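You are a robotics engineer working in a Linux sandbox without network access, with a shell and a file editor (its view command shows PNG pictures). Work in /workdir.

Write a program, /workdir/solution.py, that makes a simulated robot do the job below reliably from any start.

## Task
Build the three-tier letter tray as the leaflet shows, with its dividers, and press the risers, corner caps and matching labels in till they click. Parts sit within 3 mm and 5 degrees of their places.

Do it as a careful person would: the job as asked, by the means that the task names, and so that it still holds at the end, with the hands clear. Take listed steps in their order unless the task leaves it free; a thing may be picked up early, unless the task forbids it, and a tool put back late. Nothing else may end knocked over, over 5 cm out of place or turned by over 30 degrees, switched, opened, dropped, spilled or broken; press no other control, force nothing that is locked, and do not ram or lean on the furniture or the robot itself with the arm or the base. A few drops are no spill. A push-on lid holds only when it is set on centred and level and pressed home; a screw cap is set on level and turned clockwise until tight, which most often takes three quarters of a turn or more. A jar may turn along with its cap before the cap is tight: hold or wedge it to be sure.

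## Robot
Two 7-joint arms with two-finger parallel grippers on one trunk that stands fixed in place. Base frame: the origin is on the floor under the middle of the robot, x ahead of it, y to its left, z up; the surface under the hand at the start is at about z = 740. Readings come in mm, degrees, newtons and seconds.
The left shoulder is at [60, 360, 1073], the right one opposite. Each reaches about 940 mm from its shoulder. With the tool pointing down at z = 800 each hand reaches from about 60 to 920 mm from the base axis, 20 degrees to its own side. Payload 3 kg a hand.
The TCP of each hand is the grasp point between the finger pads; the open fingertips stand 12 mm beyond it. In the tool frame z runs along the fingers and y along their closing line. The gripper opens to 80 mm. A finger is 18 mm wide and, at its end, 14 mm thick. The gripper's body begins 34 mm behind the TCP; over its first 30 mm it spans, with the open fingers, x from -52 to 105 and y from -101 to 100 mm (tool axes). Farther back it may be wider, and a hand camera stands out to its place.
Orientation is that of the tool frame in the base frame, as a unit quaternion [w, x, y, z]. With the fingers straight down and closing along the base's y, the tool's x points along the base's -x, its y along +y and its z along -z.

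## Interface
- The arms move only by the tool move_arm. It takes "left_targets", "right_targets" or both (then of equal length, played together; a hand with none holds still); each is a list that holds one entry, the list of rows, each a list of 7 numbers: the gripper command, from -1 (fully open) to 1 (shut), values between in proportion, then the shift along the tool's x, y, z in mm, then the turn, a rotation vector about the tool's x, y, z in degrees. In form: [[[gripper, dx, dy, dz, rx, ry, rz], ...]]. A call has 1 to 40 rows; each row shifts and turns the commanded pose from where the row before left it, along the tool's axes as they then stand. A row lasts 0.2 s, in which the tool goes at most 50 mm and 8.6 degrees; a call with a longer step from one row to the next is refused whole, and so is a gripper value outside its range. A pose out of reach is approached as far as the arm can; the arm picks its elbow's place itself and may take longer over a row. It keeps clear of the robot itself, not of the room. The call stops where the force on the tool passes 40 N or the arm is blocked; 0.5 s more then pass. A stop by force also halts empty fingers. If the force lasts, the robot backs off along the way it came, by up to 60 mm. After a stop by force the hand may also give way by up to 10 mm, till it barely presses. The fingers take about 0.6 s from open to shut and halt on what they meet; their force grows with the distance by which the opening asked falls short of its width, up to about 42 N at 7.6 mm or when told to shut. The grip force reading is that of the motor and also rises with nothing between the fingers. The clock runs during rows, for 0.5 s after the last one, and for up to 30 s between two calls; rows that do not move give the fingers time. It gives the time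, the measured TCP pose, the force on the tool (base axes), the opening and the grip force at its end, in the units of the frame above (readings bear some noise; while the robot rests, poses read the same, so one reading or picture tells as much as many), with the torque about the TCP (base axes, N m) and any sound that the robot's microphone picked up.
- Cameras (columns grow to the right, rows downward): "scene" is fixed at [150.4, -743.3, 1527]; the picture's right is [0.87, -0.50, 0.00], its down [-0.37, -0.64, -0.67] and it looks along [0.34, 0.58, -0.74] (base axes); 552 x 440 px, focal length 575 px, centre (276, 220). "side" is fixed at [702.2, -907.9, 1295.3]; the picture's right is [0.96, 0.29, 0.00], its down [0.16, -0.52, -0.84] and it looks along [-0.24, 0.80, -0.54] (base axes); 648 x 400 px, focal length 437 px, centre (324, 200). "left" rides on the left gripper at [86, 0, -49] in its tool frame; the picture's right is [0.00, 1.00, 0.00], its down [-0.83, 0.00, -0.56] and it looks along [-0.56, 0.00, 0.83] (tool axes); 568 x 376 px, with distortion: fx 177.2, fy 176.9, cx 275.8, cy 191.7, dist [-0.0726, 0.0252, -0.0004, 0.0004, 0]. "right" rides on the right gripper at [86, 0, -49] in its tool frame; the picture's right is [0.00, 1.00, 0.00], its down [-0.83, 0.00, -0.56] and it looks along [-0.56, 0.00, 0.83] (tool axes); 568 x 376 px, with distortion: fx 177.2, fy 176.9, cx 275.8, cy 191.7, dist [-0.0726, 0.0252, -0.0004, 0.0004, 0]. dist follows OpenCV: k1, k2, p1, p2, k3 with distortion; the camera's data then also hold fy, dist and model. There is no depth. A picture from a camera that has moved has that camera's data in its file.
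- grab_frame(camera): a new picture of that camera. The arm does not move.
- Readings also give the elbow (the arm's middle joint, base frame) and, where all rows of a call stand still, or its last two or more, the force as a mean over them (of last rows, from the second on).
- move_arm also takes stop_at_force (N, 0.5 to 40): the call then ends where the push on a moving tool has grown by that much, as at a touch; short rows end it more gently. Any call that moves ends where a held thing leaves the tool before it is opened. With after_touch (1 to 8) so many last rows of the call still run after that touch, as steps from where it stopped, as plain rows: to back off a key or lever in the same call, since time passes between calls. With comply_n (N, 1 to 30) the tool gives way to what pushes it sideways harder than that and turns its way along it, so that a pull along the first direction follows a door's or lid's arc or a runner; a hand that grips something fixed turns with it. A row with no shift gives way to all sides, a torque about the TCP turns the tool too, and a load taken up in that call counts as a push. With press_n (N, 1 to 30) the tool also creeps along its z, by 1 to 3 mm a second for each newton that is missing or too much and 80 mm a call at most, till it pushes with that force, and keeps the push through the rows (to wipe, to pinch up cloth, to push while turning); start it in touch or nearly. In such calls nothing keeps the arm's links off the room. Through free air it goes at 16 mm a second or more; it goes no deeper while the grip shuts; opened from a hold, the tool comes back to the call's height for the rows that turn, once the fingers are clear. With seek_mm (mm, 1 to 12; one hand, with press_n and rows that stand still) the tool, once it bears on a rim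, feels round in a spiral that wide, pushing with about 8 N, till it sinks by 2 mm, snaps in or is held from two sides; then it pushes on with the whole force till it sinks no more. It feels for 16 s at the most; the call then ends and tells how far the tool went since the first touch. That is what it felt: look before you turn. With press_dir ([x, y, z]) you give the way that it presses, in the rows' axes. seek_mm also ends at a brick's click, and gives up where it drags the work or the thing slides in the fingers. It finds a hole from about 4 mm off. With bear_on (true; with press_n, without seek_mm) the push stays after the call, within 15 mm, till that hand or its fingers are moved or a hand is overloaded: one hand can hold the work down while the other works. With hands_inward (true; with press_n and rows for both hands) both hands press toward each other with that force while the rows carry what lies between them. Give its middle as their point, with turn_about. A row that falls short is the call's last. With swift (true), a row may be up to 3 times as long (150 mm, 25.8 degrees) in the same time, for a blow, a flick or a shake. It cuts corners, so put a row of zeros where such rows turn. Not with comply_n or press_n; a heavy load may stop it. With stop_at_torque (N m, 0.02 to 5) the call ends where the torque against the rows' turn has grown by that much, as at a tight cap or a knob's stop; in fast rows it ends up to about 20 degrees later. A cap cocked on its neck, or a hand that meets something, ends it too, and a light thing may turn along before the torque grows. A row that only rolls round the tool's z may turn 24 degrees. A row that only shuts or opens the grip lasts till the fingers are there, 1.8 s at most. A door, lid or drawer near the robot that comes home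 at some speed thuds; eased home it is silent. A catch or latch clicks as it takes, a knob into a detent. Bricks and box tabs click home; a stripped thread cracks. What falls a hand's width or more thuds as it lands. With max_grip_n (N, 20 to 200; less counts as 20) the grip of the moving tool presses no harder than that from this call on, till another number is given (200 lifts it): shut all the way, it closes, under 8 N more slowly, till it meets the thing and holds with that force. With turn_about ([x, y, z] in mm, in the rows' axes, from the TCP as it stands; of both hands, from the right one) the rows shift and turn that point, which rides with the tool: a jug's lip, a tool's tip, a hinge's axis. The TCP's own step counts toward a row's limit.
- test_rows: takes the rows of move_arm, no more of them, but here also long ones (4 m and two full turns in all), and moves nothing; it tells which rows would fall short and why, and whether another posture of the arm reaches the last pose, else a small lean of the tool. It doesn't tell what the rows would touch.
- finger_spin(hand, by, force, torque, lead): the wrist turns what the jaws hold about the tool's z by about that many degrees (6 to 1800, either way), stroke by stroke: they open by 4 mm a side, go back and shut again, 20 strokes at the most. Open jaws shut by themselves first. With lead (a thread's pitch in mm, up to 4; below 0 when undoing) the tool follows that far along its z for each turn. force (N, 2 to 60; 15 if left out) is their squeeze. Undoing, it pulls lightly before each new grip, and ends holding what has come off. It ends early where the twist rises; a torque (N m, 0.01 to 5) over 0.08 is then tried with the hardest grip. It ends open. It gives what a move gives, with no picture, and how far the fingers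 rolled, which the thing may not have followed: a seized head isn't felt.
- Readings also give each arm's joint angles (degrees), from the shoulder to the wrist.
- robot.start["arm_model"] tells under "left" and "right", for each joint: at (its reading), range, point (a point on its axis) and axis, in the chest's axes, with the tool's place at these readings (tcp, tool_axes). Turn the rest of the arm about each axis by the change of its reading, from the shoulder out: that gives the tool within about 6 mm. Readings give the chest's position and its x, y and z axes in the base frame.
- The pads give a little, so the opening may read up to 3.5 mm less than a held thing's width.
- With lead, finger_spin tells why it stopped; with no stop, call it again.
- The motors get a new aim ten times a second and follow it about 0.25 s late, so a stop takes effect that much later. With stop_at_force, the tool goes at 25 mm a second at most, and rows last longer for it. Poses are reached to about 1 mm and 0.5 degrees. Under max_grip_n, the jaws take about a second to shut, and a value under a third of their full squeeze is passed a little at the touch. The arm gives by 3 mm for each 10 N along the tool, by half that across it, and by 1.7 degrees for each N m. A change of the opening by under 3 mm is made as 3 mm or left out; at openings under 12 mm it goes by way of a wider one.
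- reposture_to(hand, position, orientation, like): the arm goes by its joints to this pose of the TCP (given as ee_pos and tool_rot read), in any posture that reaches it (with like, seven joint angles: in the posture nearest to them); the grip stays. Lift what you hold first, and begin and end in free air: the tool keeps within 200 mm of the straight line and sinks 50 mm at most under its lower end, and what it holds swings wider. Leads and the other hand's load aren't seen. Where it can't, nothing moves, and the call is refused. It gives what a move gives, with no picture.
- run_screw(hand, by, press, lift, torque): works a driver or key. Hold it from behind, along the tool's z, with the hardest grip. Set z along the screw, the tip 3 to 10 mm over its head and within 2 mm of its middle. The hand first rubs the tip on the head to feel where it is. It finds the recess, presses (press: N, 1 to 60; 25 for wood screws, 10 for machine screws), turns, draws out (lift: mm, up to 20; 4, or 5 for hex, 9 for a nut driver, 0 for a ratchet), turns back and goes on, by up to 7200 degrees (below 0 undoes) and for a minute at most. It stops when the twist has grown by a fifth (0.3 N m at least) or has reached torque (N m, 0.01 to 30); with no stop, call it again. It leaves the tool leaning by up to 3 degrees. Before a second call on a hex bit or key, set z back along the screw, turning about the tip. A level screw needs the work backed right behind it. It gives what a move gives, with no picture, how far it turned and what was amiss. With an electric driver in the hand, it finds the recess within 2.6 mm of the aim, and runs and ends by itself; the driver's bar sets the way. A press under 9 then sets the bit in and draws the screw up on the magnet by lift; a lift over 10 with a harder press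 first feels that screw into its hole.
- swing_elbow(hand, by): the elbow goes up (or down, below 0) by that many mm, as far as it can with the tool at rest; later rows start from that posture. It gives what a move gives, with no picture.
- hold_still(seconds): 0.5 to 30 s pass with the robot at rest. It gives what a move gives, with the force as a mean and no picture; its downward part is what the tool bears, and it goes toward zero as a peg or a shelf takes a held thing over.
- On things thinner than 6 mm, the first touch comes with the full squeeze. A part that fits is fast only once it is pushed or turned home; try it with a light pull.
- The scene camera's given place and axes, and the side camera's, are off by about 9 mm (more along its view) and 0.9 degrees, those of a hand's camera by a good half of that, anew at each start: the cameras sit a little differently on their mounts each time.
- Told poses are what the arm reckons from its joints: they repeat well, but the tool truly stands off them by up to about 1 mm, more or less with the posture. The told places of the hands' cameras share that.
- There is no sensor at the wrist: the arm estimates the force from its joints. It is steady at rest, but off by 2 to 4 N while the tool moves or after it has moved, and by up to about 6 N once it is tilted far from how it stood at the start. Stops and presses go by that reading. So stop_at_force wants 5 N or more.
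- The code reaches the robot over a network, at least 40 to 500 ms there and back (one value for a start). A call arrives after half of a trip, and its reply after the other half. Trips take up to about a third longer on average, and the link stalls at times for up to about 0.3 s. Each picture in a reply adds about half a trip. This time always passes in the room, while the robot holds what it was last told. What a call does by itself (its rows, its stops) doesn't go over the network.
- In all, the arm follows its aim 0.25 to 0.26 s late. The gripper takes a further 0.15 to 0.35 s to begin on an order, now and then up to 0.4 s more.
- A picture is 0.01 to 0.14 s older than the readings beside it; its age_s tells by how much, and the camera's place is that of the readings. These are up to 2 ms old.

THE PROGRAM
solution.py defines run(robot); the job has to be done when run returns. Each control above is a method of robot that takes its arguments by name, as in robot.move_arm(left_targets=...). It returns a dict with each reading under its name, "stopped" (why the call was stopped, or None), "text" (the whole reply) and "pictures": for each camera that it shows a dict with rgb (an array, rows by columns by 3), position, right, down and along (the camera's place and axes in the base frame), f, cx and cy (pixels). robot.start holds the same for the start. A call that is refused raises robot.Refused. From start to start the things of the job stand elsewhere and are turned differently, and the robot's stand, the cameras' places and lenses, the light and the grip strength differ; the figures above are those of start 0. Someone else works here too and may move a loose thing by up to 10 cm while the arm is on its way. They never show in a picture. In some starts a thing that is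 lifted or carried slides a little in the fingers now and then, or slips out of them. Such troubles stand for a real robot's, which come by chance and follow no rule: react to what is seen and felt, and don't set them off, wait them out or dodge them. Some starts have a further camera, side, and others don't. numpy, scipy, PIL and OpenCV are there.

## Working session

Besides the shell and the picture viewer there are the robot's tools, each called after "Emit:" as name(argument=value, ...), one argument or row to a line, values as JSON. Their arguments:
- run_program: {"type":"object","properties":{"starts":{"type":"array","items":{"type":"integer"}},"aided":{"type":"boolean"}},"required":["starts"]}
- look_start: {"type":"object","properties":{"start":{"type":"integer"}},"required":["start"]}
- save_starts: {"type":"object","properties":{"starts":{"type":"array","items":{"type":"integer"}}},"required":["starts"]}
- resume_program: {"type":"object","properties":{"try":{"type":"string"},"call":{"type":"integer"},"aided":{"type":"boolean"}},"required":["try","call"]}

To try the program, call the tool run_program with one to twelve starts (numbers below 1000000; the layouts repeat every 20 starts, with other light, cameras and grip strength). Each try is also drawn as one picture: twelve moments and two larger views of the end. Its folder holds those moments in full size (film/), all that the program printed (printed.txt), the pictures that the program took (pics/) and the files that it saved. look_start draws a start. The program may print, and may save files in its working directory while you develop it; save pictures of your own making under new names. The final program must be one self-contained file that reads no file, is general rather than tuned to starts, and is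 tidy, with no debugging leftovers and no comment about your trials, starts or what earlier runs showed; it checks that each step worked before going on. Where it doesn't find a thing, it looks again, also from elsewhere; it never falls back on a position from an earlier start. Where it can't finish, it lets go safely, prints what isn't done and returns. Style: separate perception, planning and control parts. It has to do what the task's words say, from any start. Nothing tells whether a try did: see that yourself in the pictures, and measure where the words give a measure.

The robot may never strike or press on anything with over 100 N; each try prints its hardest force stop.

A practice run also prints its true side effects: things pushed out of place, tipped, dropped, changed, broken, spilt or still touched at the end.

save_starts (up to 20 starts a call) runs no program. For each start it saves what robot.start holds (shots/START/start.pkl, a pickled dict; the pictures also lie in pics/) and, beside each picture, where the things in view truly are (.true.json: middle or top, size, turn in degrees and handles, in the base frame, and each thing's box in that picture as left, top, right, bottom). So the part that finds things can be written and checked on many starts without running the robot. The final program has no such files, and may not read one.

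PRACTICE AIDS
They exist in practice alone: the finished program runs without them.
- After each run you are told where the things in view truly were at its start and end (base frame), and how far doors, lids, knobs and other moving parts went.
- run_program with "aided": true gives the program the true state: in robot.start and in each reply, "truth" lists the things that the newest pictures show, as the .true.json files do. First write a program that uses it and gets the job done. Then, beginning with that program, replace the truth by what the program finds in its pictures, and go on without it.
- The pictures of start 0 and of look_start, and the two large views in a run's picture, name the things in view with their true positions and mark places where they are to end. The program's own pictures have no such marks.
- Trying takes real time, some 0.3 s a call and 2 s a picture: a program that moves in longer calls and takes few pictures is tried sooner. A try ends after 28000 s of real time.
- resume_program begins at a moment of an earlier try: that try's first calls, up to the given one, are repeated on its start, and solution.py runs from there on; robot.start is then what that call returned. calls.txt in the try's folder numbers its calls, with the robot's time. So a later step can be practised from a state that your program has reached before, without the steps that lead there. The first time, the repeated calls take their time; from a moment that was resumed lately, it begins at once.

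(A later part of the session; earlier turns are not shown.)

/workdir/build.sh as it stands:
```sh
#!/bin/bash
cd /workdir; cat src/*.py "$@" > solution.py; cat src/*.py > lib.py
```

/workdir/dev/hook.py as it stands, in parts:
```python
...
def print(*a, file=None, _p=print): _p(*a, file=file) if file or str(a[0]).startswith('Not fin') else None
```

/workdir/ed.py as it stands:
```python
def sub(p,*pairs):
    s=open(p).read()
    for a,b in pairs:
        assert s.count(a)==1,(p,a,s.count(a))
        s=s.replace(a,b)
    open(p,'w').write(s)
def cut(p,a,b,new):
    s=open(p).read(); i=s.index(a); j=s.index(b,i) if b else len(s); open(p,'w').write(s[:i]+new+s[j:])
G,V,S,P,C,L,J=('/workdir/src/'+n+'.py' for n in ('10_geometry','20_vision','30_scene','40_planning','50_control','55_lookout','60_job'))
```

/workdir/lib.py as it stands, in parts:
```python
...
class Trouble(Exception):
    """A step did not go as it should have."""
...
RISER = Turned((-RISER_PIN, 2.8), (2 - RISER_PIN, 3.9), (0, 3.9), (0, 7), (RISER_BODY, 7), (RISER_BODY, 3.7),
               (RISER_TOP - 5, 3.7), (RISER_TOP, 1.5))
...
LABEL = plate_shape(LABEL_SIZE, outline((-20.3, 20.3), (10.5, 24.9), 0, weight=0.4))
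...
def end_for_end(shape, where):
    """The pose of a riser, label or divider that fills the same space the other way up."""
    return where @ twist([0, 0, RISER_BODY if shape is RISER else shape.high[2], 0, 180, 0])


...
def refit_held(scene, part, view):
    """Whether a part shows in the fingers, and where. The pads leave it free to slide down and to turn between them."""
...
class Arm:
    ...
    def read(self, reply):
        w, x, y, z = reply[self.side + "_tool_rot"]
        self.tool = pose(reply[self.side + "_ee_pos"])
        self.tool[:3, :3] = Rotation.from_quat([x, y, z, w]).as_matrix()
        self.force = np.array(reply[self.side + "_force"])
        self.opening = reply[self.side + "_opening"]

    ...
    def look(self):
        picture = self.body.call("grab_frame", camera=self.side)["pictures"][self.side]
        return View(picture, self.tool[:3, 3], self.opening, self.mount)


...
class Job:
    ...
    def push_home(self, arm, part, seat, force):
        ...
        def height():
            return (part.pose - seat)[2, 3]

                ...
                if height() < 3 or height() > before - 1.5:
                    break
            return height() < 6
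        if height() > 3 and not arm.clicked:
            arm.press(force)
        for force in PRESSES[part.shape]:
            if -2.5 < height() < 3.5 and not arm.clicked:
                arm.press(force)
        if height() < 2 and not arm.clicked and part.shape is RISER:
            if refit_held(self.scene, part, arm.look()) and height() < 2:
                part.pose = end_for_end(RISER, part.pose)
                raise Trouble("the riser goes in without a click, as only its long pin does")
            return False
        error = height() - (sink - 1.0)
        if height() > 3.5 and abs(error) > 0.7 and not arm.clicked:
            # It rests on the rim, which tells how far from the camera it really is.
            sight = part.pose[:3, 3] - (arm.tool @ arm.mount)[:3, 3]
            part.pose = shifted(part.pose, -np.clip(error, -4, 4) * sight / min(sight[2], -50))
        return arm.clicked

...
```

Emit:
run_program(
  starts=[400,402,404,406,407,409,411,413,414,416,417,419],
  aided=true,
)

```text
start 400: the program ran to its end; ended at 1016 s after 590 calls; force stops 0; side effects: none; picture: runs/032_start400/film.png
truly, at the start (base frame, mm): teal letter tray middle [540.0, -30.0, 756.0], turned -90.0 degrees; orange letter tray middle [617.0, 400.0, 755.0], turned 33.0 degrees; cream letter tray middle [451.0, -414.0, 755.0], turned -173.0 degrees; tray divider middle [578.0, 177.0, 765.0], turned 0.0 degrees; tray divider middle [578.0, -237.0, 765.0], turned 0.0 degrees; aluminium riser middle [375.0, 123.0, 777.0], turned -90.0 degrees; aluminium riser middle [375.0, -183.0, 777.0], turned -90.0 degrees; aluminium riser middle [425.0, 123.0, 777.0], turned -90.0 degrees; aluminium riser middle [425.0, -183.0, 777.0], turned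 -90.0 degrees; teal label tab middle [372.0, 177.0, 760.0], turned 0.0 degrees; aluminium riser middle [475.0, 123.0, 777.0], turned -90.0 degrees; aluminium riser middle [475.0, -183.0, 777.0], turned -90.0 degrees; aluminium riser middle [525.0, 123.0, 777.0], turned -90.0 degrees; aluminium riser middle [525.0, -183.0, 777.0], turned -90.0 degrees; orange label tab middle [372.0, -237.0, 760.0], turned 0.0 degrees; corner cap middle [575.0, 123.0, 756.0], turned -90.0 degrees
truly, at the end (base frame, mm): teal letter tray middle [536.0, -31.0, 756.0], turned -90.0 degrees; orange letter tray middle [536.0, -31.0, 829.0], turned -89.0 degrees; cream letter tray middle [537.0, -31.0, 901.0], turned -89.0 degrees; tray divider middle [512.0, -31.0, 909.0], turned -89.0 degrees; tray divider middle [582.0, -30.0, 909.0], turned 91.0 degrees; aluminium riser middle [639.0, 58.0, 795.0], turned -105.0 degrees; aluminium riser middle [444.0, -120.0, 795.0], turned 137.0 degrees; aluminium riser middle [640.0, -118.0, 795.0], turned -73.0 degrees; aluminium riser middle [640.0, -118.0, 867.0], turned 44.0 degrees; teal label tab middle [426.0, -32.0, 762.0], turned -90.0 degrees; aluminium riser middle [443.0, 56.0, 795.0], turned -60.0 degrees; aluminium riser middle [443.0, 56.0, 867.0], turned -104.0 degrees; aluminium riser middle [639.0, 58.0, 867.0], turned -150.0 degrees; aluminium riser middle [444.0, -120.0, 867.0], turned -164.0 degrees; orange label tab middle [426.0, -32.0, 834.0], turned 91.0 degrees; corner cap middle [443.0, 56.0, 918.0], turned -165.0 degrees

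start 402: the program ran to its end; ended at 1347 s after 654 calls; force stops 1, the hardest at 40 N; side effects: none; picture: runs/032_start402/film.png
truly, at the start (base frame, mm): teal letter tray middle [490.0, 70.0, 756.0], turned -90.0 degrees; orange letter tray middle [507.0, 461.0, 755.0], turned -162.0 degrees; cream letter tray middle [503.0, -370.0, 755.0], turned 7.0 degrees; tray divider middle [534.0, 269.0, 765.0], turned -4.0 degrees; tray divider middle [528.0, -137.0, 765.0], turned 0.0 degrees; aluminium riser middle [327.0, 229.0, 777.0], turned -94.0 degrees; aluminium riser middle [325.0, -83.0, 777.0], turned -90.0 degrees; aluminium riser middle [377.0, 225.0, 777.0], turned -94.0 degrees; aluminium riser middle [375.0, -83.0, 777.0], turned -90.0 degrees; teal label tab middle [328.0, 283.0, 760.0], turned -4.0 degrees; aluminium riser middle [427.0, 222.0, 777.0], turned -94.0 degrees; aluminium riser middle [425.0, -83.0, 777.0], turned -90.0 degrees; aluminium riser middle [477.0, 218.0, 777.0], turned -94.0 degrees; aluminium riser middle [475.0, -83.0, 777.0], turned -90.0 degrees; orange label tab middle [322.0, -137.0, 760.0], turned 0.0 degrees; corner cap middle [527.0, 215.0, 756.0], turned -94.0 degrees
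truly, at the end (base frame, mm): teal letter tray middle [489.0, 70.0, 756.0], turned -90.0 degrees; orange letter tray middle [490.0, 70.0, 829.0], turned -90.0 degrees; cream letter tray middle [490.0, 70.0, 901.0], turned -90.0 degrees; tray divider middle [465.0, 70.0, 909.0], turned -90.0 degrees; tray divider middle [536.0, 70.0, 909.0], turned 90.0 degrees; aluminium riser middle [592.0, 159.0, 795.0], turned -109.0 degrees; aluminium riser middle [592.0, 159.0, 867.0], turned 64.0 degrees; aluminium riser middle [396.0, 158.0, 867.0], turned -149.0 degrees; aluminium riser middle [594.0, -17.0, 867.0], turned 46.0 degrees; teal label tab middle [379.0, 70.0, 762.0], turned -90.0 degrees; aluminium riser middle [398.0, -18.0, 867.0], turned -120.0 degrees; aluminium riser middle [397.0, -18.0, 795.0], turned -60.0 degrees; aluminium riser middle [396.0, 158.0, 795.0], turned 180.0 degrees; aluminium riser middle [593.0, -17.0, 795.0], turned -93.0 degrees; orange label tab middle [379.0, 69.0, 834.0], turned 90.0 degrees; corner cap middle [397.0, 157.0, 918.0], turned -104.0 degrees

start 404: the program ran to its end; ended at 1428 s after 704 calls; force stops 1, the hardest at 40 N; side effects: none; picture: runs/032_start404/film.png
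truly, at the start (base frame, mm): teal letter tray middle [490.0, 70.0, 756.0], turned -90.0 degrees; orange letter tray middle [493.0, 456.0, 755.0], turned -92.0 degrees; cream letter tray middle [458.0, -336.0, 755.0], turned -7.0 degrees; tray divider middle [534.0, 260.0, 765.0], turned 1.0 degrees; tray divider middle [528.0, -137.0, 765.0], turned 0.0 degrees; aluminium riser middle [332.0, 202.0, 777.0], turned -89.0 degrees; aluminium riser middle [325.0, -83.0, 777.0], turned -90.0 degrees; aluminium riser middle [382.0, 203.0, 777.0], turned -89.0 degrees; aluminium riser middle [375.0, -83.0, 777.0], turned -90.0 degrees; teal label tab middle [328.0, 256.0, 760.0], turned 1.0 degrees; aluminium riser middle [432.0, 204.0, 777.0], turned -89.0 degrees; aluminium riser middle [425.0, -83.0, 777.0], turned -90.0 degrees; aluminium riser middle [482.0, 205.0, 777.0], turned -89.0 degrees; aluminium riser middle [475.0, -83.0, 777.0], turned -90.0 degrees; orange label tab middle [322.0, -137.0, 760.0], turned 0.0 degrees; corner cap middle [524.0, 325.0, 749.0], turned -96.0 degrees
truly, at the end (base frame, mm): teal letter tray middle [486.0, 71.0, 756.0], turned -91.0 degrees; orange letter tray middle [486.0, 71.0, 829.0], turned -91.0 degrees; cream letter tray middle [485.0, 71.0, 901.0], turned -91.0 degrees; tray divider middle [531.0, 70.0, 909.0], turned -91.0 degrees; tray divider middle [461.0, 71.0, 909.0], turned 89.0 degrees; aluminium riser middle [590.0, 157.0, 795.0], turned -106.0 degrees; aluminium riser middle [591.0, 157.0, 867.0], turned 103.0 degrees; aluminium riser middle [587.0, -19.0, 795.0], turned -91.0 degrees; aluminium riser middle [587.0, -19.0, 867.0], turned -93.0 degrees; teal label tab middle [375.0, 73.0, 762.0], turned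 -91.0 degrees; aluminium riser middle [394.0, 161.0, 795.0], turned -91.0 degrees; aluminium riser middle [395.0, 161.0, 867.0], turned -91.0 degrees; aluminium riser middle [392.0, -15.0, 795.0], turned -60.0 degrees; aluminium riser middle [391.0, -15.0, 867.0], turned 179.0 degrees; orange label tab middle [376.0, 74.0, 834.0], turned 89.0 degrees; corner cap middle [590.0, 157.0, 918.0], turned -142.0 degrees

start 406: the program ran to its end; ended at 1646 s after 921 calls; force stops 0; side effects: none; picture: runs/032_start406/film.png
truly, at the start (base frame, mm): teal letter tray middle [490.0, 20.0, 756.0], turned -87.0 degrees; orange letter tray middle [504.0, 480.0, 755.0], turned 130.0 degrees; cream letter tray middle [439.0, -376.0, 755.0], turned 74.0 degrees; tray divider middle [527.0, 230.0, 765.0], turned 1.0 degrees; tray divider middle [528.0, -187.0, 765.0], turned 0.0 degrees; aluminium riser middle [325.0, 174.0, 777.0], turned -89.0 degrees; aluminium riser middle [325.0, -133.0, 777.0], turned -90.0 degrees; aluminium riser middle [375.0, 174.0, 777.0], turned -89.0 degrees; aluminium riser middle [375.0, -133.0, 777.0], turned -90.0 degrees; teal label tab middle [321.0, 228.0, 760.0], turned 1.0 degrees; aluminium riser middle [425.0, 175.0, 777.0], turned -89.0 degrees; aluminium riser middle [425.0, -133.0, 777.0], turned -90.0 degrees; aluminium riser middle [475.0, 176.0, 777.0], turned -89.0 degrees; aluminium riser middle [475.0, -133.0, 777.0], turned -90.0 degrees; orange label tab middle [322.0, -187.0, 760.0], turned 0.0 degrees; corner cap middle [454.0, 285.0, 749.0], turned 38.0 degrees
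truly, at the end (base frame, mm): teal letter tray middle [490.0, 23.0, 756.0], turned -89.0 degrees; orange letter tray middle [490.0, 23.0, 829.0], turned -89.0 degrees; cream letter tray middle [491.0, 22.0, 901.0], turned -89.0 degrees; tray divider middle [466.0, 21.0, 909.0], turned -89.0 degrees; tray divider middle [536.0, 23.0, 909.0], turned 91.0 degrees; aluminium riser middle [591.0, 113.0, 795.0], turned -103.0 degrees; aluminium riser middle [591.0, 113.0, 867.0], turned -73.0 degrees; aluminium riser middle [395.0, 109.0, 795.0], turned -103.0 degrees; aluminium riser middle [596.0, -63.0, 867.0], turned 45.0 degrees; teal label tab middle [380.0, 20.0, 762.0], turned -89.0 degrees; aluminium riser middle [395.0, 108.0, 867.0], turned -30.0 degrees; aluminium riser middle [399.0, -67.0, 795.0], turned 1.0 degrees; aluminium riser middle [400.0, -68.0, 867.0], turned -179.0 degrees; aluminium riser middle [595.0, -62.0, 795.0], turned -89.0 degrees; orange label tab middle [380.0, 20.0, 834.0], turned 91.0 degrees; corner cap middle [396.0, 108.0, 918.0], turned 85.0 degrees

start 407: the program ran to its end; ended at 1007 s after 578 calls; force stops 0; side effects: none; picture: runs/032_start407/film.png
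truly, at the start (base frame, mm): teal letter tray middle [485.0, -39.0, 756.0], turned -91.0 degrees; orange letter tray middle [587.0, 362.0, 755.0], turned 69.0 degrees; cream letter tray middle [487.0, -444.0, 755.0], turned 92.0 degrees; tray divider middle [528.0, 177.0, 765.0], turned 0.0 degrees; tray divider middle [528.0, -237.0, 765.0], turned 0.0 degrees; aluminium riser middle [325.0, 123.0, 777.0], turned -90.0 degrees; aluminium riser middle [325.0, -183.0, 777.0], turned -90.0 degrees; aluminium riser middle [375.0, 123.0, 777.0], turned -90.0 degrees; aluminium riser middle [375.0, -183.0, 777.0], turned -90.0 degrees; teal label tab middle [322.0, 177.0, 760.0], turned 0.0 degrees; aluminium riser middle [425.0, 123.0, 777.0], turned -90.0 degrees; aluminium riser middle [425.0, -183.0, 777.0], turned -90.0 degrees; aluminium riser middle [475.0, 123.0, 777.0], turned -90.0 degrees; aluminium riser middle [475.0, -183.0, 777.0], turned -90.0 degrees; orange label tab middle [322.0, -237.0, 760.0], turned 0.0 degrees; corner cap middle [525.0, 123.0, 756.0], turned -90.0 degrees
truly, at the end (base frame, mm): teal letter tray middle [483.0, -36.0, 756.0], turned -92.0 degrees; orange letter tray middle [483.0, -37.0, 829.0], turned -92.0 degrees; cream letter tray middle [484.0, -37.0, 901.0], turned -93.0 degrees; tray divider middle [459.0, -37.0, 909.0], turned -93.0 degrees; tray divider middle [529.0, -39.0, 909.0], turned 88.0 degrees; aluminium riser middle [590.0, 47.0, 795.0], turned 27.0 degrees; aluminium riser middle [590.0, 47.0, 867.0], turned -47.0 degrees; aluminium riser middle [394.0, 56.0, 795.0], turned -123.0 degrees; aluminium riser middle [387.0, -120.0, 795.0], turned -59.0 degrees; teal label tab middle [373.0, -32.0, 762.0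], turned -92.0 degrees; aluminium riser middle [387.0, -121.0, 867.0], turned -17.0 degrees; aluminium riser middle [583.0, -129.0, 867.0], turned -152.0 degrees; aluminium riser middle [395.0, 55.0, 867.0], turned -136.0 degrees; aluminium riser middle [582.0, -129.0, 795.0], turned -33.0 degrees; orange label tab middle [373.0, -32.0, 834.0], turned 87.0 degrees; corner cap middle [395.0, 55.0, 918.0], turned 178.0 degrees

start 409: the program ran to its end; ended at 1129 s after 651 calls; force stops 0; side effects: none; picture: runs/032_start409/film.png
truly, at the start (base frame, mm): teal letter tray middle [490.0, -30.0, 756.0], turned -90.0 degrees; orange letter tray middle [457.0, 380.0, 755.0], turned 120.0 degrees; cream letter tray middle [470.0, -436.0, 755.0], turned -2.0 degrees; tray divider middle [529.0, 162.0, 765.0], turned -2.0 degrees; tray divider middle [528.0, -237.0, 765.0], turned 0.0 degrees; aluminium riser middle [324.0, 115.0, 777.0], turned -92.0 degrees; aluminium riser middle [325.0, -183.0, 777.0], turned -90.0 degrees; aluminium riser middle [374.0, 113.0, 777.0], turned -92.0 degrees; aluminium riser middle [375.0, -183.0, 777.0], turned -90.0 degrees; teal label tab middle [323.0, 169.0, 760.0], turned -2.0 degrees; aluminium riser middle [424.0, 112.0, 777.0], turned -92.0 degrees; aluminium riser middle [425.0, -183.0, 777.0], turned -90.0 degrees; aluminium riser middle [474.0, 110.0, 777.0], turned -92.0 degrees; aluminium riser middle [475.0, -183.0, 777.0], turned -90.0 degrees; orange label tab middle [322.0, -237.0, 760.0], turned 0.0 degrees; corner cap middle [524.0, 109.0, 756.0], turned -92.0 degrees
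truly, at the end (base frame, mm): teal letter tray middle [488.0, -31.0, 756.0], turned -89.0 degrees; orange letter tray middle [488.0, -31.0, 829.0], turned -89.0 degrees; cream letter tray middle [489.0, -31.0, 901.0], turned -89.0 degrees; tray divider middle [534.0, -31.0, 909.0], turned -89.0 degrees; tray divider middle [464.0, -32.0, 909.0], turned 91.0 degrees; aluminium riser middle [590.0, 58.0, 795.0], turned -106.0 degrees; aluminium riser middle [590.0, 59.0, 867.0], turned 61.0 degrees; aluminium riser middle [593.0, -118.0, 795.0], turned -74.0 degrees; aluminium riser middle [593.0, -117.0, 867.0], turned -90.0 degrees; teal label tab middle [378.0, -34.0, 762.0], turned -89.0 degrees; aluminium riser middle [397.0, -121.0, 795.0], turned -133.0 degrees; aluminium riser middle [394.0, 55.0, 867.0], turned -149.0 degrees; aluminium riser middle [394.0, 55.0, 795.0], turned -119.0 degrees; aluminium riser middle [397.0, -121.0, 867.0], turned -134.0 degrees; orange label tab middle [378.0, -33.0, 834.0], turned 91.0 degrees; corner cap middle [395.0, 55.0, 918.0], turned -104.0 degrees

start 411: the program ran to its end; ended at 1194 s after 592 calls; force stops 0; side effects: none; picture: runs/032_start411/film.png
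truly, at the start (base frame, mm): teal letter tray middle [465.0, 23.0, 756.0], turned -83.0 degrees; orange letter tray middle [439.0, 442.0, 755.0], turned -103.0 degrees; cream letter tray middle [419.0, -373.0, 755.0], turned -68.0 degrees; tray divider middle [528.0, 227.0, 765.0], turned 0.0 degrees; tray divider middle [528.0, -187.0, 765.0], turned 0.0 degrees; aluminium riser middle [325.0, 173.0, 777.0], turned -90.0 degrees; aluminium riser middle [325.0, -133.0, 777.0], turned -90.0 degrees; aluminium riser middle [375.0, 173.0, 777.0], turned -90.0 degrees; aluminium riser middle [375.0, -133.0, 777.0], turned -90.0 degrees; teal label tab middle [322.0, 227.0, 760.0], turned 0.0 degrees; aluminium riser middle [425.0, 173.0, 777.0], turned -90.0 degrees; aluminium riser middle [425.0, -133.0, 777.0], turned -90.0 degrees; aluminium riser middle [475.0, 173.0, 777.0], turned -90.0 degrees; aluminium riser middle [475.0, -133.0, 777.0], turned -90.0 degrees; orange label tab middle [322.0, -187.0, 760.0], turned 0.0 degrees; corner cap middle [525.0, 173.0, 756.0], turned -90.0 degrees
truly, at the end (base frame, mm): teal letter tray middle [462.0, 23.0, 756.0], turned -83.0 degrees; orange letter tray middle [463.0, 23.0, 829.0], turned -83.0 degrees; cream letter tray middle [463.0, 24.0, 901.0], turned -83.0 degrees; tray divider middle [507.0, 30.0, 909.0], turned -83.0 degrees; tray divider middle [438.0, 20.0, 909.0], turned 97.0 degrees; aluminium riser middle [554.0, 123.0, 795.0], turned -98.0 degrees; aluminium riser middle [554.0, 124.0, 867.0], turned -127.0 degrees; aluminium riser middle [360.0, 99.0, 867.0], turned -128.0 degrees; aluminium riser middle [576.0, -51.0, 795.0], turned 157.0 degrees; teal label tab middle [353.0, 9.0, 762.0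], turned -83.0 degrees; aluminium riser middle [382.0, -76.0, 867.0], turned -67.0 degrees; aluminium riser middle [381.0, -76.0, 795.0], turned 172.0 degrees; aluminium riser middle [359.0, 99.0, 795.0], turned -126.0 degrees; aluminium riser middle [576.0, -51.0, 867.0], turned -143.0 degrees; orange label tab middle [353.0, 9.0, 834.0], turned 97.0 degrees; corner cap middle [359.0, 99.0, 918.0], turned -83.0 degrees

start 413: the program ran to its end; ended at 1060 s after 598 calls; force stops 0; side effects: none; picture: runs/032_start413/film.png
truly, at the start (base frame, mm): teal letter tray middle [488.0, 15.0, 756.0], turned -93.0 degrees; orange letter tray middle [447.0, 453.0, 755.0], turned 104.0 degrees; cream letter tray middle [470.0, -449.0, 755.0], turned -140.0 degrees; tray divider middle [534.0, 226.0, 765.0], turned 0.0 degrees; tray divider middle [528.0, -187.0, 765.0], turned 0.0 degrees; aluminium riser middle [331.0, 171.0, 777.0], turned -90.0 degrees; aluminium riser middle [325.0, -133.0, 777.0], turned -90.0 degrees; aluminium riser middle [381.0, 171.0, 777.0], turned -90.0 degrees; aluminium riser middle [375.0, -133.0, 777.0], turned -90.0 degrees; teal label tab middle [328.0, 225.0, 760.0], turned 0.0 degrees; aluminium riser middle [431.0, 171.0, 777.0], turned -90.0 degrees; aluminium riser middle [425.0, -133.0, 777.0], turned -90.0 degrees; aluminium riser middle [481.0, 172.0, 777.0], turned -90.0 degrees; aluminium riser middle [475.0, -133.0, 777.0], turned -90.0 degrees; orange label tab middle [322.0, -187.0, 760.0], turned 0.0 degrees; corner cap middle [526.0, 260.0, 749.0], turned 175.0 degrees
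truly, at the end (base frame, mm): teal letter tray middle [487.0, 16.0, 756.0], turned -93.0 degrees; orange letter tray middle [488.0, 16.0, 829.0], turned -93.0 degrees; cream letter tray middle [488.0, 16.0, 901.0], turned -93.0 degrees; tray divider middle [463.0, 17.0, 909.0], turned -93.0 degrees; tray divider middle [533.0, 13.0, 909.0], turned 87.0 degrees; aluminium riser middle [595.0, 99.0, 795.0], turned 27.0 degrees; aluminium riser middle [595.0, 99.0, 867.0], turned -48.0 degrees; aluminium riser middle [399.0, 109.0, 795.0], turned -33.0 degrees; aluminium riser middle [390.0, -67.0, 795.0], turned -168.0 degrees; teal label tab middle [377.0, 22.0, 762.0], turned -93.0 degrees; aluminium riser middle [391.0, -67.0, 867.0], turned 162.0 degrees; aluminium riser middle [586.0, -77.0, 867.0], turned -138.0 degrees; aluminium riser middle [400.0, 109.0, 867.0], turned -122.0 degrees; aluminium riser middle [586.0, -77.0, 795.0], turned 41.0 degrees; orange label tab middle [378.0, 22.0, 834.0], turned 87.0 degrees; corner cap middle [399.0, 108.0, 918.0], turned 97.0 degrees

start 414: the program ran to its end; ended at 1113 s after 633 calls; force stops 0; side effects: none; picture: runs/032_start414/film.png
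truly, at the start (base frame, mm): teal letter tray middle [455.0, -25.0, 756.0], turned -97.0 degrees; orange letter tray middle [471.0, 381.0, 755.0], turned 153.0 degrees; cream letter tray middle [463.0, -430.0, 755.0], turned 79.0 degrees; tray divider middle [528.0, 177.0, 765.0], turned 0.0 degrees; tray divider middle [528.0, -237.0, 765.0], turned 0.0 degrees; aluminium riser middle [325.0, 123.0, 777.0], turned -90.0 degrees; aluminium riser middle [325.0, -183.0, 777.0], turned -90.0 degrees; aluminium riser middle [375.0, 123.0, 777.0], turned -90.0 degrees; aluminium riser middle [375.0, -183.0, 777.0], turned -90.0 degrees; teal label tab middle [322.0, 177.0, 760.0], turned 0.0 degrees; aluminium riser middle [425.0, 123.0, 777.0], turned -90.0 degrees; aluminium riser middle [425.0, -183.0, 777.0], turned -90.0 degrees; aluminium riser middle [475.0, 123.0, 777.0], turned -90.0 degrees; aluminium riser middle [475.0, -183.0, 777.0], turned -90.0 degrees; orange label tab middle [322.0, -237.0, 760.0], turned 0.0 degrees; corner cap middle [525.0, 123.0, 756.0], turned -90.0 degrees
truly, at the end (base frame, mm): teal letter tray middle [391.0, -13.0, 756.0], turned -98.0 degrees; orange letter tray middle [391.0, -13.0, 829.0], turned -97.0 degrees; cream letter tray middle [391.0, -13.0, 901.0], turned -97.0 degrees; tray divider middle [436.0, -19.0, 909.0], turned -97.0 degrees; tray divider middle [367.0, -10.0, 909.0], turned 83.0 degrees; aluminium riser middle [505.0, 60.0, 795.0], turned -112.0 degrees; aluminium riser middle [505.0, 61.0, 867.0], turned 53.0 degrees; aluminium riser middle [482.0, -114.0, 795.0], turned -143.0 degrees; aluminium riser middle [311.0, 87.0, 867.0], turned -53.0 degrees; teal label tab middle [282.0, 1.0, 762.0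], turned -97.0 degrees; aluminium riser middle [311.0, 86.0, 795.0], turned -67.0 degrees; aluminium riser middle [288.0, -88.0, 867.0], turned -97.0 degrees; aluminium riser middle [288.0, -88.0, 795.0], turned -143.0 degrees; aluminium riser middle [482.0, -114.0, 867.0], turned -143.0 degrees; orange label tab middle [282.0, 2.0, 834.0], turned 83.0 degrees; corner cap middle [288.0, -89.0, 918.0], turned -98.0 degrees

start 416: the program ran to its end; ended at 1004 s after 577 calls; force stops 0; side effects: none; picture: runs/032_start416/film.png
truly, at the start (base frame, mm): teal letter tray middle [479.0, 19.0, 756.0], turned -85.0 degrees; orange letter tray middle [500.0, 464.0, 755.0], turned 116.0 degrees; cream letter tray middle [441.0, -418.0, 755.0], turned 17.0 degrees; tray divider middle [525.0, 217.0, 765.0], turned -1.0 degrees; tray divider middle [538.0, -180.0, 765.0], turned -1.0 degrees; aluminium riser middle [321.0, 167.0, 777.0], turned -91.0 degrees; aluminium riser middle [336.0, -121.0, 777.0], turned -91.0 degrees; aluminium riser middle [371.0, 166.0, 777.0], turned -91.0 degrees; aluminium riser middle [386.0, -122.0, 777.0], turned -91.0 degrees; teal label tab middle [319.0, 221.0, 760.0], turned -1.0 degrees; aluminium riser middle [421.0, 165.0, 777.0], turned -91.0 degrees; aluminium riser middle [436.0, -123.0, 777.0], turned -91.0 degrees; aluminium riser middle [471.0, 164.0, 777.0], turned -91.0 degrees; aluminium riser middle [486.0, -125.0, 777.0], turned -91.0 degrees; orange label tab middle [332.0, -175.0, 760.0], turned -1.0 degrees; corner cap middle [521.0, 163.0, 756.0], turned -91.0 degrees
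truly, at the end (base frame, mm): teal letter tray middle [473.0, 18.0, 756.0], turned -85.0 degrees; orange letter tray middle [474.0, 18.0, 829.0], turned -85.0 degrees; cream letter tray middle [474.0, 18.0, 901.0], turned -85.0 degrees; tray divider middle [519.0, 21.0, 909.0], turned -85.0 degrees; tray divider middle [450.0, 16.0, 909.0], turned 95.0 degrees; aluminium riser middle [569.0, 114.0, 795.0], turned 34.0 degrees; aluminium riser middle [570.0, 114.0, 867.0], turned 5.0 degrees; aluminium riser middle [584.0, -61.0, 867.0], turned -85.0 degrees; aluminium riser middle [583.0, -61.0, 795.0], turned -70.0 degrees; teal label tab middle [363.0, 9.0, 762.0], turned -85.0 degrees; aluminium riser middle [388.0, -77.0, 867.0], turned 169.0 degrees; aluminium riser middle [374.0, 98.0, 795.0], turned -56.0 degrees; aluminium riser middle [374.0, 98.0, 867.0], turned -145.0 degrees; aluminium riser middle [388.0, -77.0, 795.0], turned -55.0 degrees; orange label tab middle [364.0, 9.0, 834.0], turned 95.0 degrees; corner cap middle [375.0, 98.0, 918.0], turned -10.0 degrees

start 417: the program ran to its end; ended at 1099 s after 629 calls; force stops 0; side effects: none; picture: runs/032_start417/film.png
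truly, at the start (base frame, mm): teal letter tray middle [480.0, 22.0, 756.0], turned 101.0 degrees; orange letter tray middle [458.0, 447.0, 755.0], turned 152.0 degrees; cream letter tray middle [478.0, -451.0, 755.0], turned 97.0 degrees; tray divider middle [528.0, 227.0, 765.0], turned 0.0 degrees; tray divider middle [528.0, -187.0, 765.0], turned 0.0 degrees; aluminium riser middle [325.0, 173.0, 777.0], turned -90.0 degrees; aluminium riser middle [325.0, -133.0, 777.0], turned -90.0 degrees; aluminium riser middle [375.0, 173.0, 777.0], turned -90.0 degrees; aluminium riser middle [375.0, -133.0, 777.0], turned -90.0 degrees; teal label tab middle [322.0, 227.0, 760.0], turned 0.0 degrees; aluminium riser middle [425.0, 173.0, 777.0], turned -90.0 degrees; aluminium riser middle [425.0, -133.0, 777.0], turned -90.0 degrees; aluminium riser middle [475.0, 173.0, 777.0], turned -90.0 degrees; aluminium riser middle [475.0, -133.0, 777.0], turned -90.0 degrees; orange label tab middle [322.0, -187.0, 760.0], turned 0.0 degrees; corner cap middle [525.0, 173.0, 756.0], turned -90.0 degrees
truly, at the end (base frame, mm): teal letter tray middle [482.0, 19.0, 756.0], turned 101.0 degrees; orange letter tray middle [483.0, 19.0, 829.0], turned 101.0 degrees; cream letter tray middle [483.0, 19.0, 901.0], turned 101.0 degrees; tray divider middle [508.0, 24.0, 909.0], turned -79.0 degrees; tray divider middle [439.0, 10.0, 909.0], turned 101.0 degrees; aluminium riser middle [398.0, -87.0, 795.0], turned -109.0 degrees; aluminium riser middle [398.0, -87.0, 867.0], turned 26.0 degrees; aluminium riser middle [591.0, -49.0, 867.0], turned -79.0 degrees; aluminium riser middle [364.0, 86.0, 795.0], turned 116.0 degrees; teal label tab middle [590.0, 41.0, 762.0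], turned -79.0 degrees; aluminium riser middle [557.0, 123.0, 867.0], turned -33.0 degrees; aluminium riser middle [590.0, -49.0, 795.0], turned 102.0 degrees; aluminium riser middle [556.0, 124.0, 795.0], turned 70.0 degrees; aluminium riser middle [364.0, 85.0, 867.0], turned -4.0 degrees; orange label tab middle [591.0, 40.0, 834.0], turned 101.0 degrees; corner cap middle [591.0, -50.0, 918.0], turned -20.0 degrees

start 419: the program ran to its end; ended at 1312 s after 641 calls; force stops 0; side effects: none; picture: runs/032_start419/film.png
truly, at the start (base frame, mm): teal letter tray middle [525.0, 53.0, 756.0], turned 87.0 degrees; orange letter tray middle [524.0, 485.0, 755.0], turned 38.0 degrees; cream letter tray middle [462.0, -315.0, 755.0], turned 106.0 degrees; tray divider middle [528.0, 277.0, 765.0], turned 0.0 degrees; tray divider middle [528.0, -137.0, 765.0], turned 0.0 degrees; aluminium riser middle [325.0, 223.0, 777.0], turned -90.0 degrees; aluminium riser middle [325.0, -83.0, 777.0], turned -90.0 degrees; aluminium riser middle [375.0, 223.0, 777.0], turned -90.0 degrees; aluminium riser middle [375.0, -83.0, 777.0], turned -90.0 degrees; teal label tab middle [322.0, 277.0, 760.0], turned 0.0 degrees; aluminium riser middle [425.0, 223.0, 777.0], turned -90.0 degrees; aluminium riser middle [425.0, -83.0, 777.0], turned -90.0 degrees; aluminium riser middle [475.0, 223.0, 777.0], turned -90.0 degrees; aluminium riser middle [475.0, -83.0, 777.0], turned -90.0 degrees; orange label tab middle [322.0, -137.0, 760.0], turned 0.0 degrees; corner cap middle [493.0, 192.0, 749.0], turned -86.0 degrees
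truly, at the end (base frame, mm): teal letter tray middle [526.0, 53.0, 756.0], turned 87.0 degrees; orange letter tray middle [526.0, 53.0, 829.0], turned 87.0 degrees; cream letter tray middle [527.0, 53.0, 901.0], turned 87.0 degrees; tray divider middle [552.0, 52.0, 909.0], turned 87.0 degrees; tray divider middle [482.0, 55.0, 909.0], turned 87.0 degrees; aluminium riser middle [419.0, -30.0, 795.0], turned 12.0 degrees; aluminium riser middle [419.0, -30.0, 867.0], turned 117.0 degrees; aluminium riser middle [427.0, 145.0, 867.0], turned 133.0 degrees; aluminium riser middle [622.0, 137.0, 795.0], turned 117.0 degrees; teal label tab middle [636.0, 48.0, 762.0], turned 87.0 degrees; aluminium riser middle [615.0, -39.0, 867.0], turned -78.0 degrees; aluminium riser middle [427.0, 146.0, 795.0], turned 162.0 degrees; aluminium riser middle [623.0, 137.0, 867.0], turned 13.0 degrees; aluminium riser middle [615.0, -39.0, 795.0], turned -49.0 degrees; orange label tab middle [637.0, 48.0, 834.0], turned 87.0 degrees; corner cap middle [420.0, -30.0, 918.0], turned -74.0 degrees
```

```bash
cd /workdir; cat t79.out; cat runs/032_*/printed.txt | head; python lg.py -q runs/032_* | cut -c1-260; grep -H -B3 -A2 "passed its limit" runs/032_*/log.txt | cut -c1-230
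```

```text
== runs/032_start400
== runs/032_start402
[55] cap r l24 w17  SETDOWN t764.9
[409] cream tray r l0 w3  !![418]the_part_slipped_out_of_the_fingers
== runs/032_start404
[197] orange tray l l0 w3  !![199]the_orange_tray_is_not_where_it_was
[482] cream label l l0 w47  !![491]the_part_slipped_out_of_the_fingers F0.77@402,221,756
[513] cream label l l12 w31  t768.1 SETDOWN t753.8 F0.84@377,349,743
[540] cream label l l0 w47 HAND t752.3 t0.8 p*-0.2 OK
[605] cap r l12 w17  !![607]is_not_where_it_was
== runs/032_start406
[73] cap l l14 w17  SETDOWN t757.9
[341] orange label r l0 w4  t7.3 p:5.7 t9.0 p:8.6 t0.8 p*-0.6 OK
[599] cap l l14 w17  t7.8 p:7.6 t7.7 p:7.6 t7.6 p:7.5 t7.3 p:6.8 t7.2 p:7.0 t7.4 p:7.2 t7.5 p:7.2 t7.2 p:6.7 t7.2 p:7.3 t7.1 p:-0.6 p:-0.5 p:-0.6 p:-0.8 t7.5 p:-0.5 p:-0.5 p:-0.7 p:-0.6 t-0.2 p:-0.1 p:-0.6 p:-0.5 t7.4 p:7.5 t-0.4 p:-0.7 p:-0.7 p:-1.3 !![820]do
== runs/032_start407
== runs/032_start409
[47] cap r l24 w17  SETDOWN t765.2
[128] teal label l l0 w4  t7.4 p:7.0 t7.0 p:1.4 p*-0.0 OK
== runs/032_start411
== runs/032_start413
== runs/032_start414
[47] cap l l36 w17  SETDOWN t765.4
== runs/032_start416
== runs/032_start417
== runs/032_start419
[59] cap l l24 w17  SETDOWN t764.5
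[565] divider l l0 w2  !![567]is_not_where_it_was
runs/032_start402/log.txt-[146]   held teal label [-0.06  0.11  0.05  0.   -0.24  0.01] 0.90 149 0.90 True
runs/032_start402/log.txt-[146]   refit teal tray [0.62 0.87 0.   0.   0.   0.09] 0.88 404
runs/032_start402/log.txt-[157]   touch [-0.6  -0.73  8.75] -> [-0.27 -0.51  1.05] lean 0 True yaw 0.16 -0.16 T [-0.06  0.04 -0.07]
runs/032_start402/log.txt:[158]   # ['heard: snap', 'stopped in row 3 (left hand): the force on the tool passed its limit at 40 N (the readings are from after the stop); the commanded pose is now the measured one']
runs/032_start402/log.txt-[159]   press (18,) True [-0.1  -0.81 -0.05]
runs/032_start402/log.txt-[162]   refit teal tray [-1.16  0.28  0.    0.    0.    0.11] 0.76 449
```

```bash
cd /workdir && cat t79.out; ps aux | grep t79 | head -3; awk -F'[][]' '($2>=595 && $2<=890)' runs/032_start406/log.txt | grep -v "refit cream" | cut -c1-150 | awk 'NR<14 || NR>33' | head -70; grep -n "stopped" runs/032_start404/log.txt | cut -c1-200
```

```text
[596] DONE cap
[599] PICK cap [580. 372. 747.] left hd -73 lean 14 w 16.7 cost 5.2  cpu 82
[601]   cap 0.86 [579.94 372.63 746.59] tilt 50 yaw -75
[606]   closed 16.7 [ 0.29 -0.04 -1.08]
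[609]   held cap [-0.16 -0.09 -0.29  0.    0.29 -0.  ] 0.76 63 0.90 True
[620]   touch [-0.28  0.19  9.  ] -> [ 0.64 -0.22  7.8 ] lean 36 True yaw 60.03 60.03 T [ 0.14 -0.03  0.17]
[622]   press (12,) False [ 0.2  -0.28  7.6 ]
[625]   held cap [ 0.01 -0.01 -0.07  0.    0.21  0.  ] 0.77 64 0.90 True
[632]   touch [ 0.2  -0.18  7.81] -> [ 0.16 -0.31  7.71] lean 37 True yaw 59.54 59.54 T [ 0.01 -0.   -0.02]
[634]   press (12,) False [-0.04 -0.77  7.61]
[637]   held cap [ 0.01  0.06 -0.06  0.    0.19  0.  ] 0.76 63 0.90 True
[648]   touch [0.87 0.68 8.98] -> [0.61 0.54 7.58] lean 37 True yaw 59.59 59.59 T [-0.    0.06  0.  ]
[650]   press (12,) False [0.39 0.05 7.5 ]
[740]   press (17,) False [-1.15 -1.41 -0.64]
[742]   press (12,) False [-1.06 -1.59 -0.54]
[744]   press (18,) False [-1.11 -1.49 -0.64]
[746]   press (24,) False [-0.95 -1.61 -0.84]
[749]   held cap [-0.32  0.24 -0.31  0.   -0.17 -0.  ] 0.70 87 0.70 True
[755]   touch [ 0.41 -1.04  9.67] -> [ 0.61 -0.59  7.47] lean 43 True yaw 59.69 59.69 T [0.22 0.04 0.06]
[757]   press (17,) False [-0.15 -1.29 -0.53]
[759]   press (12,) False [-0.03 -1.29 -0.53]
[761]   press (18,) False [-0.03 -1.39 -0.66]
[763]   press (24,) False [ 0.07 -1.28 -0.63]
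[766]   held cap [-0.03  0.28 -0.01  0.   -0.11  0.  ] 0.66 82 0.66 True
[777]   touch [-0.55  0.72  8.44] -> [-0.74 -0.22 -0.25] lean 43 True yaw 60.33 60.29 T [ 0.04 -0.01 -0.03]
[779]   press (12,) False [-0.64 -0.12 -0.13]
[781]   press (18,) False [-0.68 -0.13 -0.55]
[783]   press (24,) False [-0.81 -0.03 -0.53]
[786]   held cap [-0.01  0.28 -0.01 -0.   -0.07  0.  ] 0.62 76 0.65 True
[797]   touch [2.74 0.37 8.6 ] -> [2.49 0.01 7.4 ] lean 43 True yaw 60.19 60.19 T [ 0.07  0.03 -0.01]
[799]   press (17,) False [ 2.06 -0.93  7.55]
[802]   held cap [-0.02  0.4  -0.06 -0.    0.    0.  ] 0.62 76 0.62 True
[813]   touch [-1.89  0.17  7.79] -> [-2.49 -0.61 -0.41] lean 43 True yaw 60.16 60.16 T [-0.09 -0.03  0.14]
[815]   press (12,) False [-2.05 -0.47 -0.65]
[817]   press (18,) False [-2.4  -0.53 -0.66]
[819]   press (24,) False [-2.51 -0.81 -1.28]
[820] TROUBLE the cap does not find its seat
[821] SETDOWN cap [492. 396. 748.]
[823]   touch [478.7 398.3 780.5] -> [478.3 398.6 768.9] lean 43 True yaw 0 0 T [ 0.02  0.05 -0.03]
[834]   cap 0.86 [480.19 398.25 747.32] tilt 0 yaw 0
[837] PICK cap [480. 398. 747.] left hd -90 lean 0 w 16.7 cost 0.3  cpu 94
[839]   cap 0.91 [480.58 399.25 747.28] tilt 0 yaw 0
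[844]   closed 16.7 [ 0.25  0.12 -1.42]
[847]   held cap [-0.59 -0.07 -0.77 -0.    0.09  0.  ] 0.84 59 0.84 True
[858]   touch [0.49 0.18 8.16] -> [0.63 0.61 0.76] lean 1 True yaw -59.88 -59.78 T [-0.03 -0.12 -0.08]
[859]   # ['heard: snap']
[860]   press (12,) True [ 1.12  0.32 -0.64]
[863] DONE cap
[866] PICK divider [527. 229. 746.] left hd 1 lean 0 w 2.3 cost 0.1  cpu 95
[868]   refit rack [-0.11 -0.66  0.    0.    0.    0.09] 0.91 610
[875]   closed 2.3 [-0.42  0.1  -0.6 ]
[878]   held divider [-0.19 -0.01  0.21  0.01  0.39 -0.02] 0.75 258 0.75 True
[884]   touch [-0.13 -0.02 27.39] -> [ 0.71 -0.19  0.39] lean 0 True yaw -0.07 -0.07 T [0.07 0.15 0.19]
[886]   press (8,) False [0.87 0.05 0.29]
[889]   stands_at [466.  22. 890.] True
[889] DONE divider
152:[491]   # ['heard: thud', 'stopped in row 9 (left hand): the held thing left the tool; the commanded pose is now the measured one']
```

```bash
cd /workdir && cat > t83.py <<'E'
# insertion statistics by kind and tool lean at the first touch
import re,glob,collections,sys
R=collections.defaultdict(list)
for d in sorted(glob.glob('runs/02[4-9]_*')+glob.glob('runs/0[3-9]*')):
    try: L=open(d+'/log.txt').read().split('PICK ')[1:]
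    except: continue
    for b in L:
        kind=re.match(r'(?:teal |orange |cream )?(\w+)',b)[1]; b=b.split('SETDOWN')[0]
        T=re.findall(r'touch \[ ?(\S+) +(\S+) +(\S+) *\] -> .*? lean (\d+)',b); T=[t for t in T if abs(float(t[2]))<100]
        if T: R[kind,min(int(T[0][3])//10*10,40),'H' if 'HANDOVER' in b.split('\n')[0] else ''].append((len(T),'DONE' in b,d[5:]))
for k in sorted(R):
    v=R[k]; print(k,len(v),'first try %.2f'%(sum(n==1 and ok for n,ok,_ in v)/len(v)),'mean %.1f'%(sum(n for n,_,_ in v)/len(v)),'max',max(n for n,_,_ in v),'failed',[(n,d) for n,ok,d in v if not ok][:4])
E
python t83.py
```

```text
('cap', 0, '') 99 first try 0.90 mean 1.0 max 1 failed [(1, '025_start200'), (1, '025_start200'), (1, '025_start200'), (1, '025_start200')]
('cap', 0, 'H') 10 first try 0.90 mean 1.0 max 1 failed [(1, '025_start200')]
('cap', 10, '') 76 first try 0.99 mean 1.0 max 2 failed []
('cap', 20, '') 10 first try 1.00 mean 1.0 max 1 failed []
('cap', 30, '') 8 first try 0.75 mean 2.8 max 14 failed [(14, '032_start406')]
('cap', 40, '') 3 first try 1.00 mean 1.0 max 1 failed []
('divider', 0, '') 87 first try 0.95 mean 1.2 max 10 failed []
('divider', 0, 'H') 3 first try 1.00 mean 1.0 max 1 failed []
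('label', 0, '') 154 first try 0.79 mean 1.5 max 14 failed [(1, '025_start200'), (1, '025_start200'), (1, '025_start200'), (2, '025_start200')]
('label', 0, 'H') 6 first try 0.67 mean 3.3 max 14 failed [(14, '025_start212')]
('label', 10, '') 5 first try 0.60 mean 1.2 max 2 failed [(1, '025_start200')]
('label', 20, '') 6 first try 0.83 mean 1.2 max 2 failed []
('riser', 0, '') 390 first try 0.98 mean 1.0 max 4 failed []
('riser', 0, 'H') 11 first try 1.00 mean 1.0 max 1 failed []
('riser', 10, '') 28 first try 0.86 mean 1.2 max 4 failed []
('riser', 20, '') 1 first try 1.00 mean 1.0 max 1 failed []
('tray', 0, '') 105 first try 0.99 mean 1.0 max 2 failed []
```

```bash
cd /workdir && python - <<'E'
from ed import *
sub(J,('''        if height() < 2 and not arm.clicked and part.shape is RISER:
            if refit_held(self.scene, part, arm.look()) and height() < 2:
                part.pose = end_for_end(RISER, part.pose)
                raise Trouble("the riser goes in without a click, as only its long pin does")
            return False
''','''        if height() < 2 and not arm.clicked and part.shape is not LABEL:
            if refit_held(self.scene, part, arm.look()) and height() < 2:
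                if part.shape is RISER:             # only its long pin goes in so easily
                    part.pose = end_for_end(RISER, part.pose)
                raise Trouble(f"the {part.name} goes down without a click")
            return False
'''))
E
sleep 120; cat t79.out; ps aux | grep t79 | wc -l
```

```text
65 surveys 0 bad
1
```

```bash
cd /workdir && df -h . | tail -1; du -sh runs; du -sh runs/032_start400; ./build.sh dev/hook.py
```

```text
/dev/vda        252G   12G   70G  15% /
9.9G	runs
69M	runs/032_start400
```

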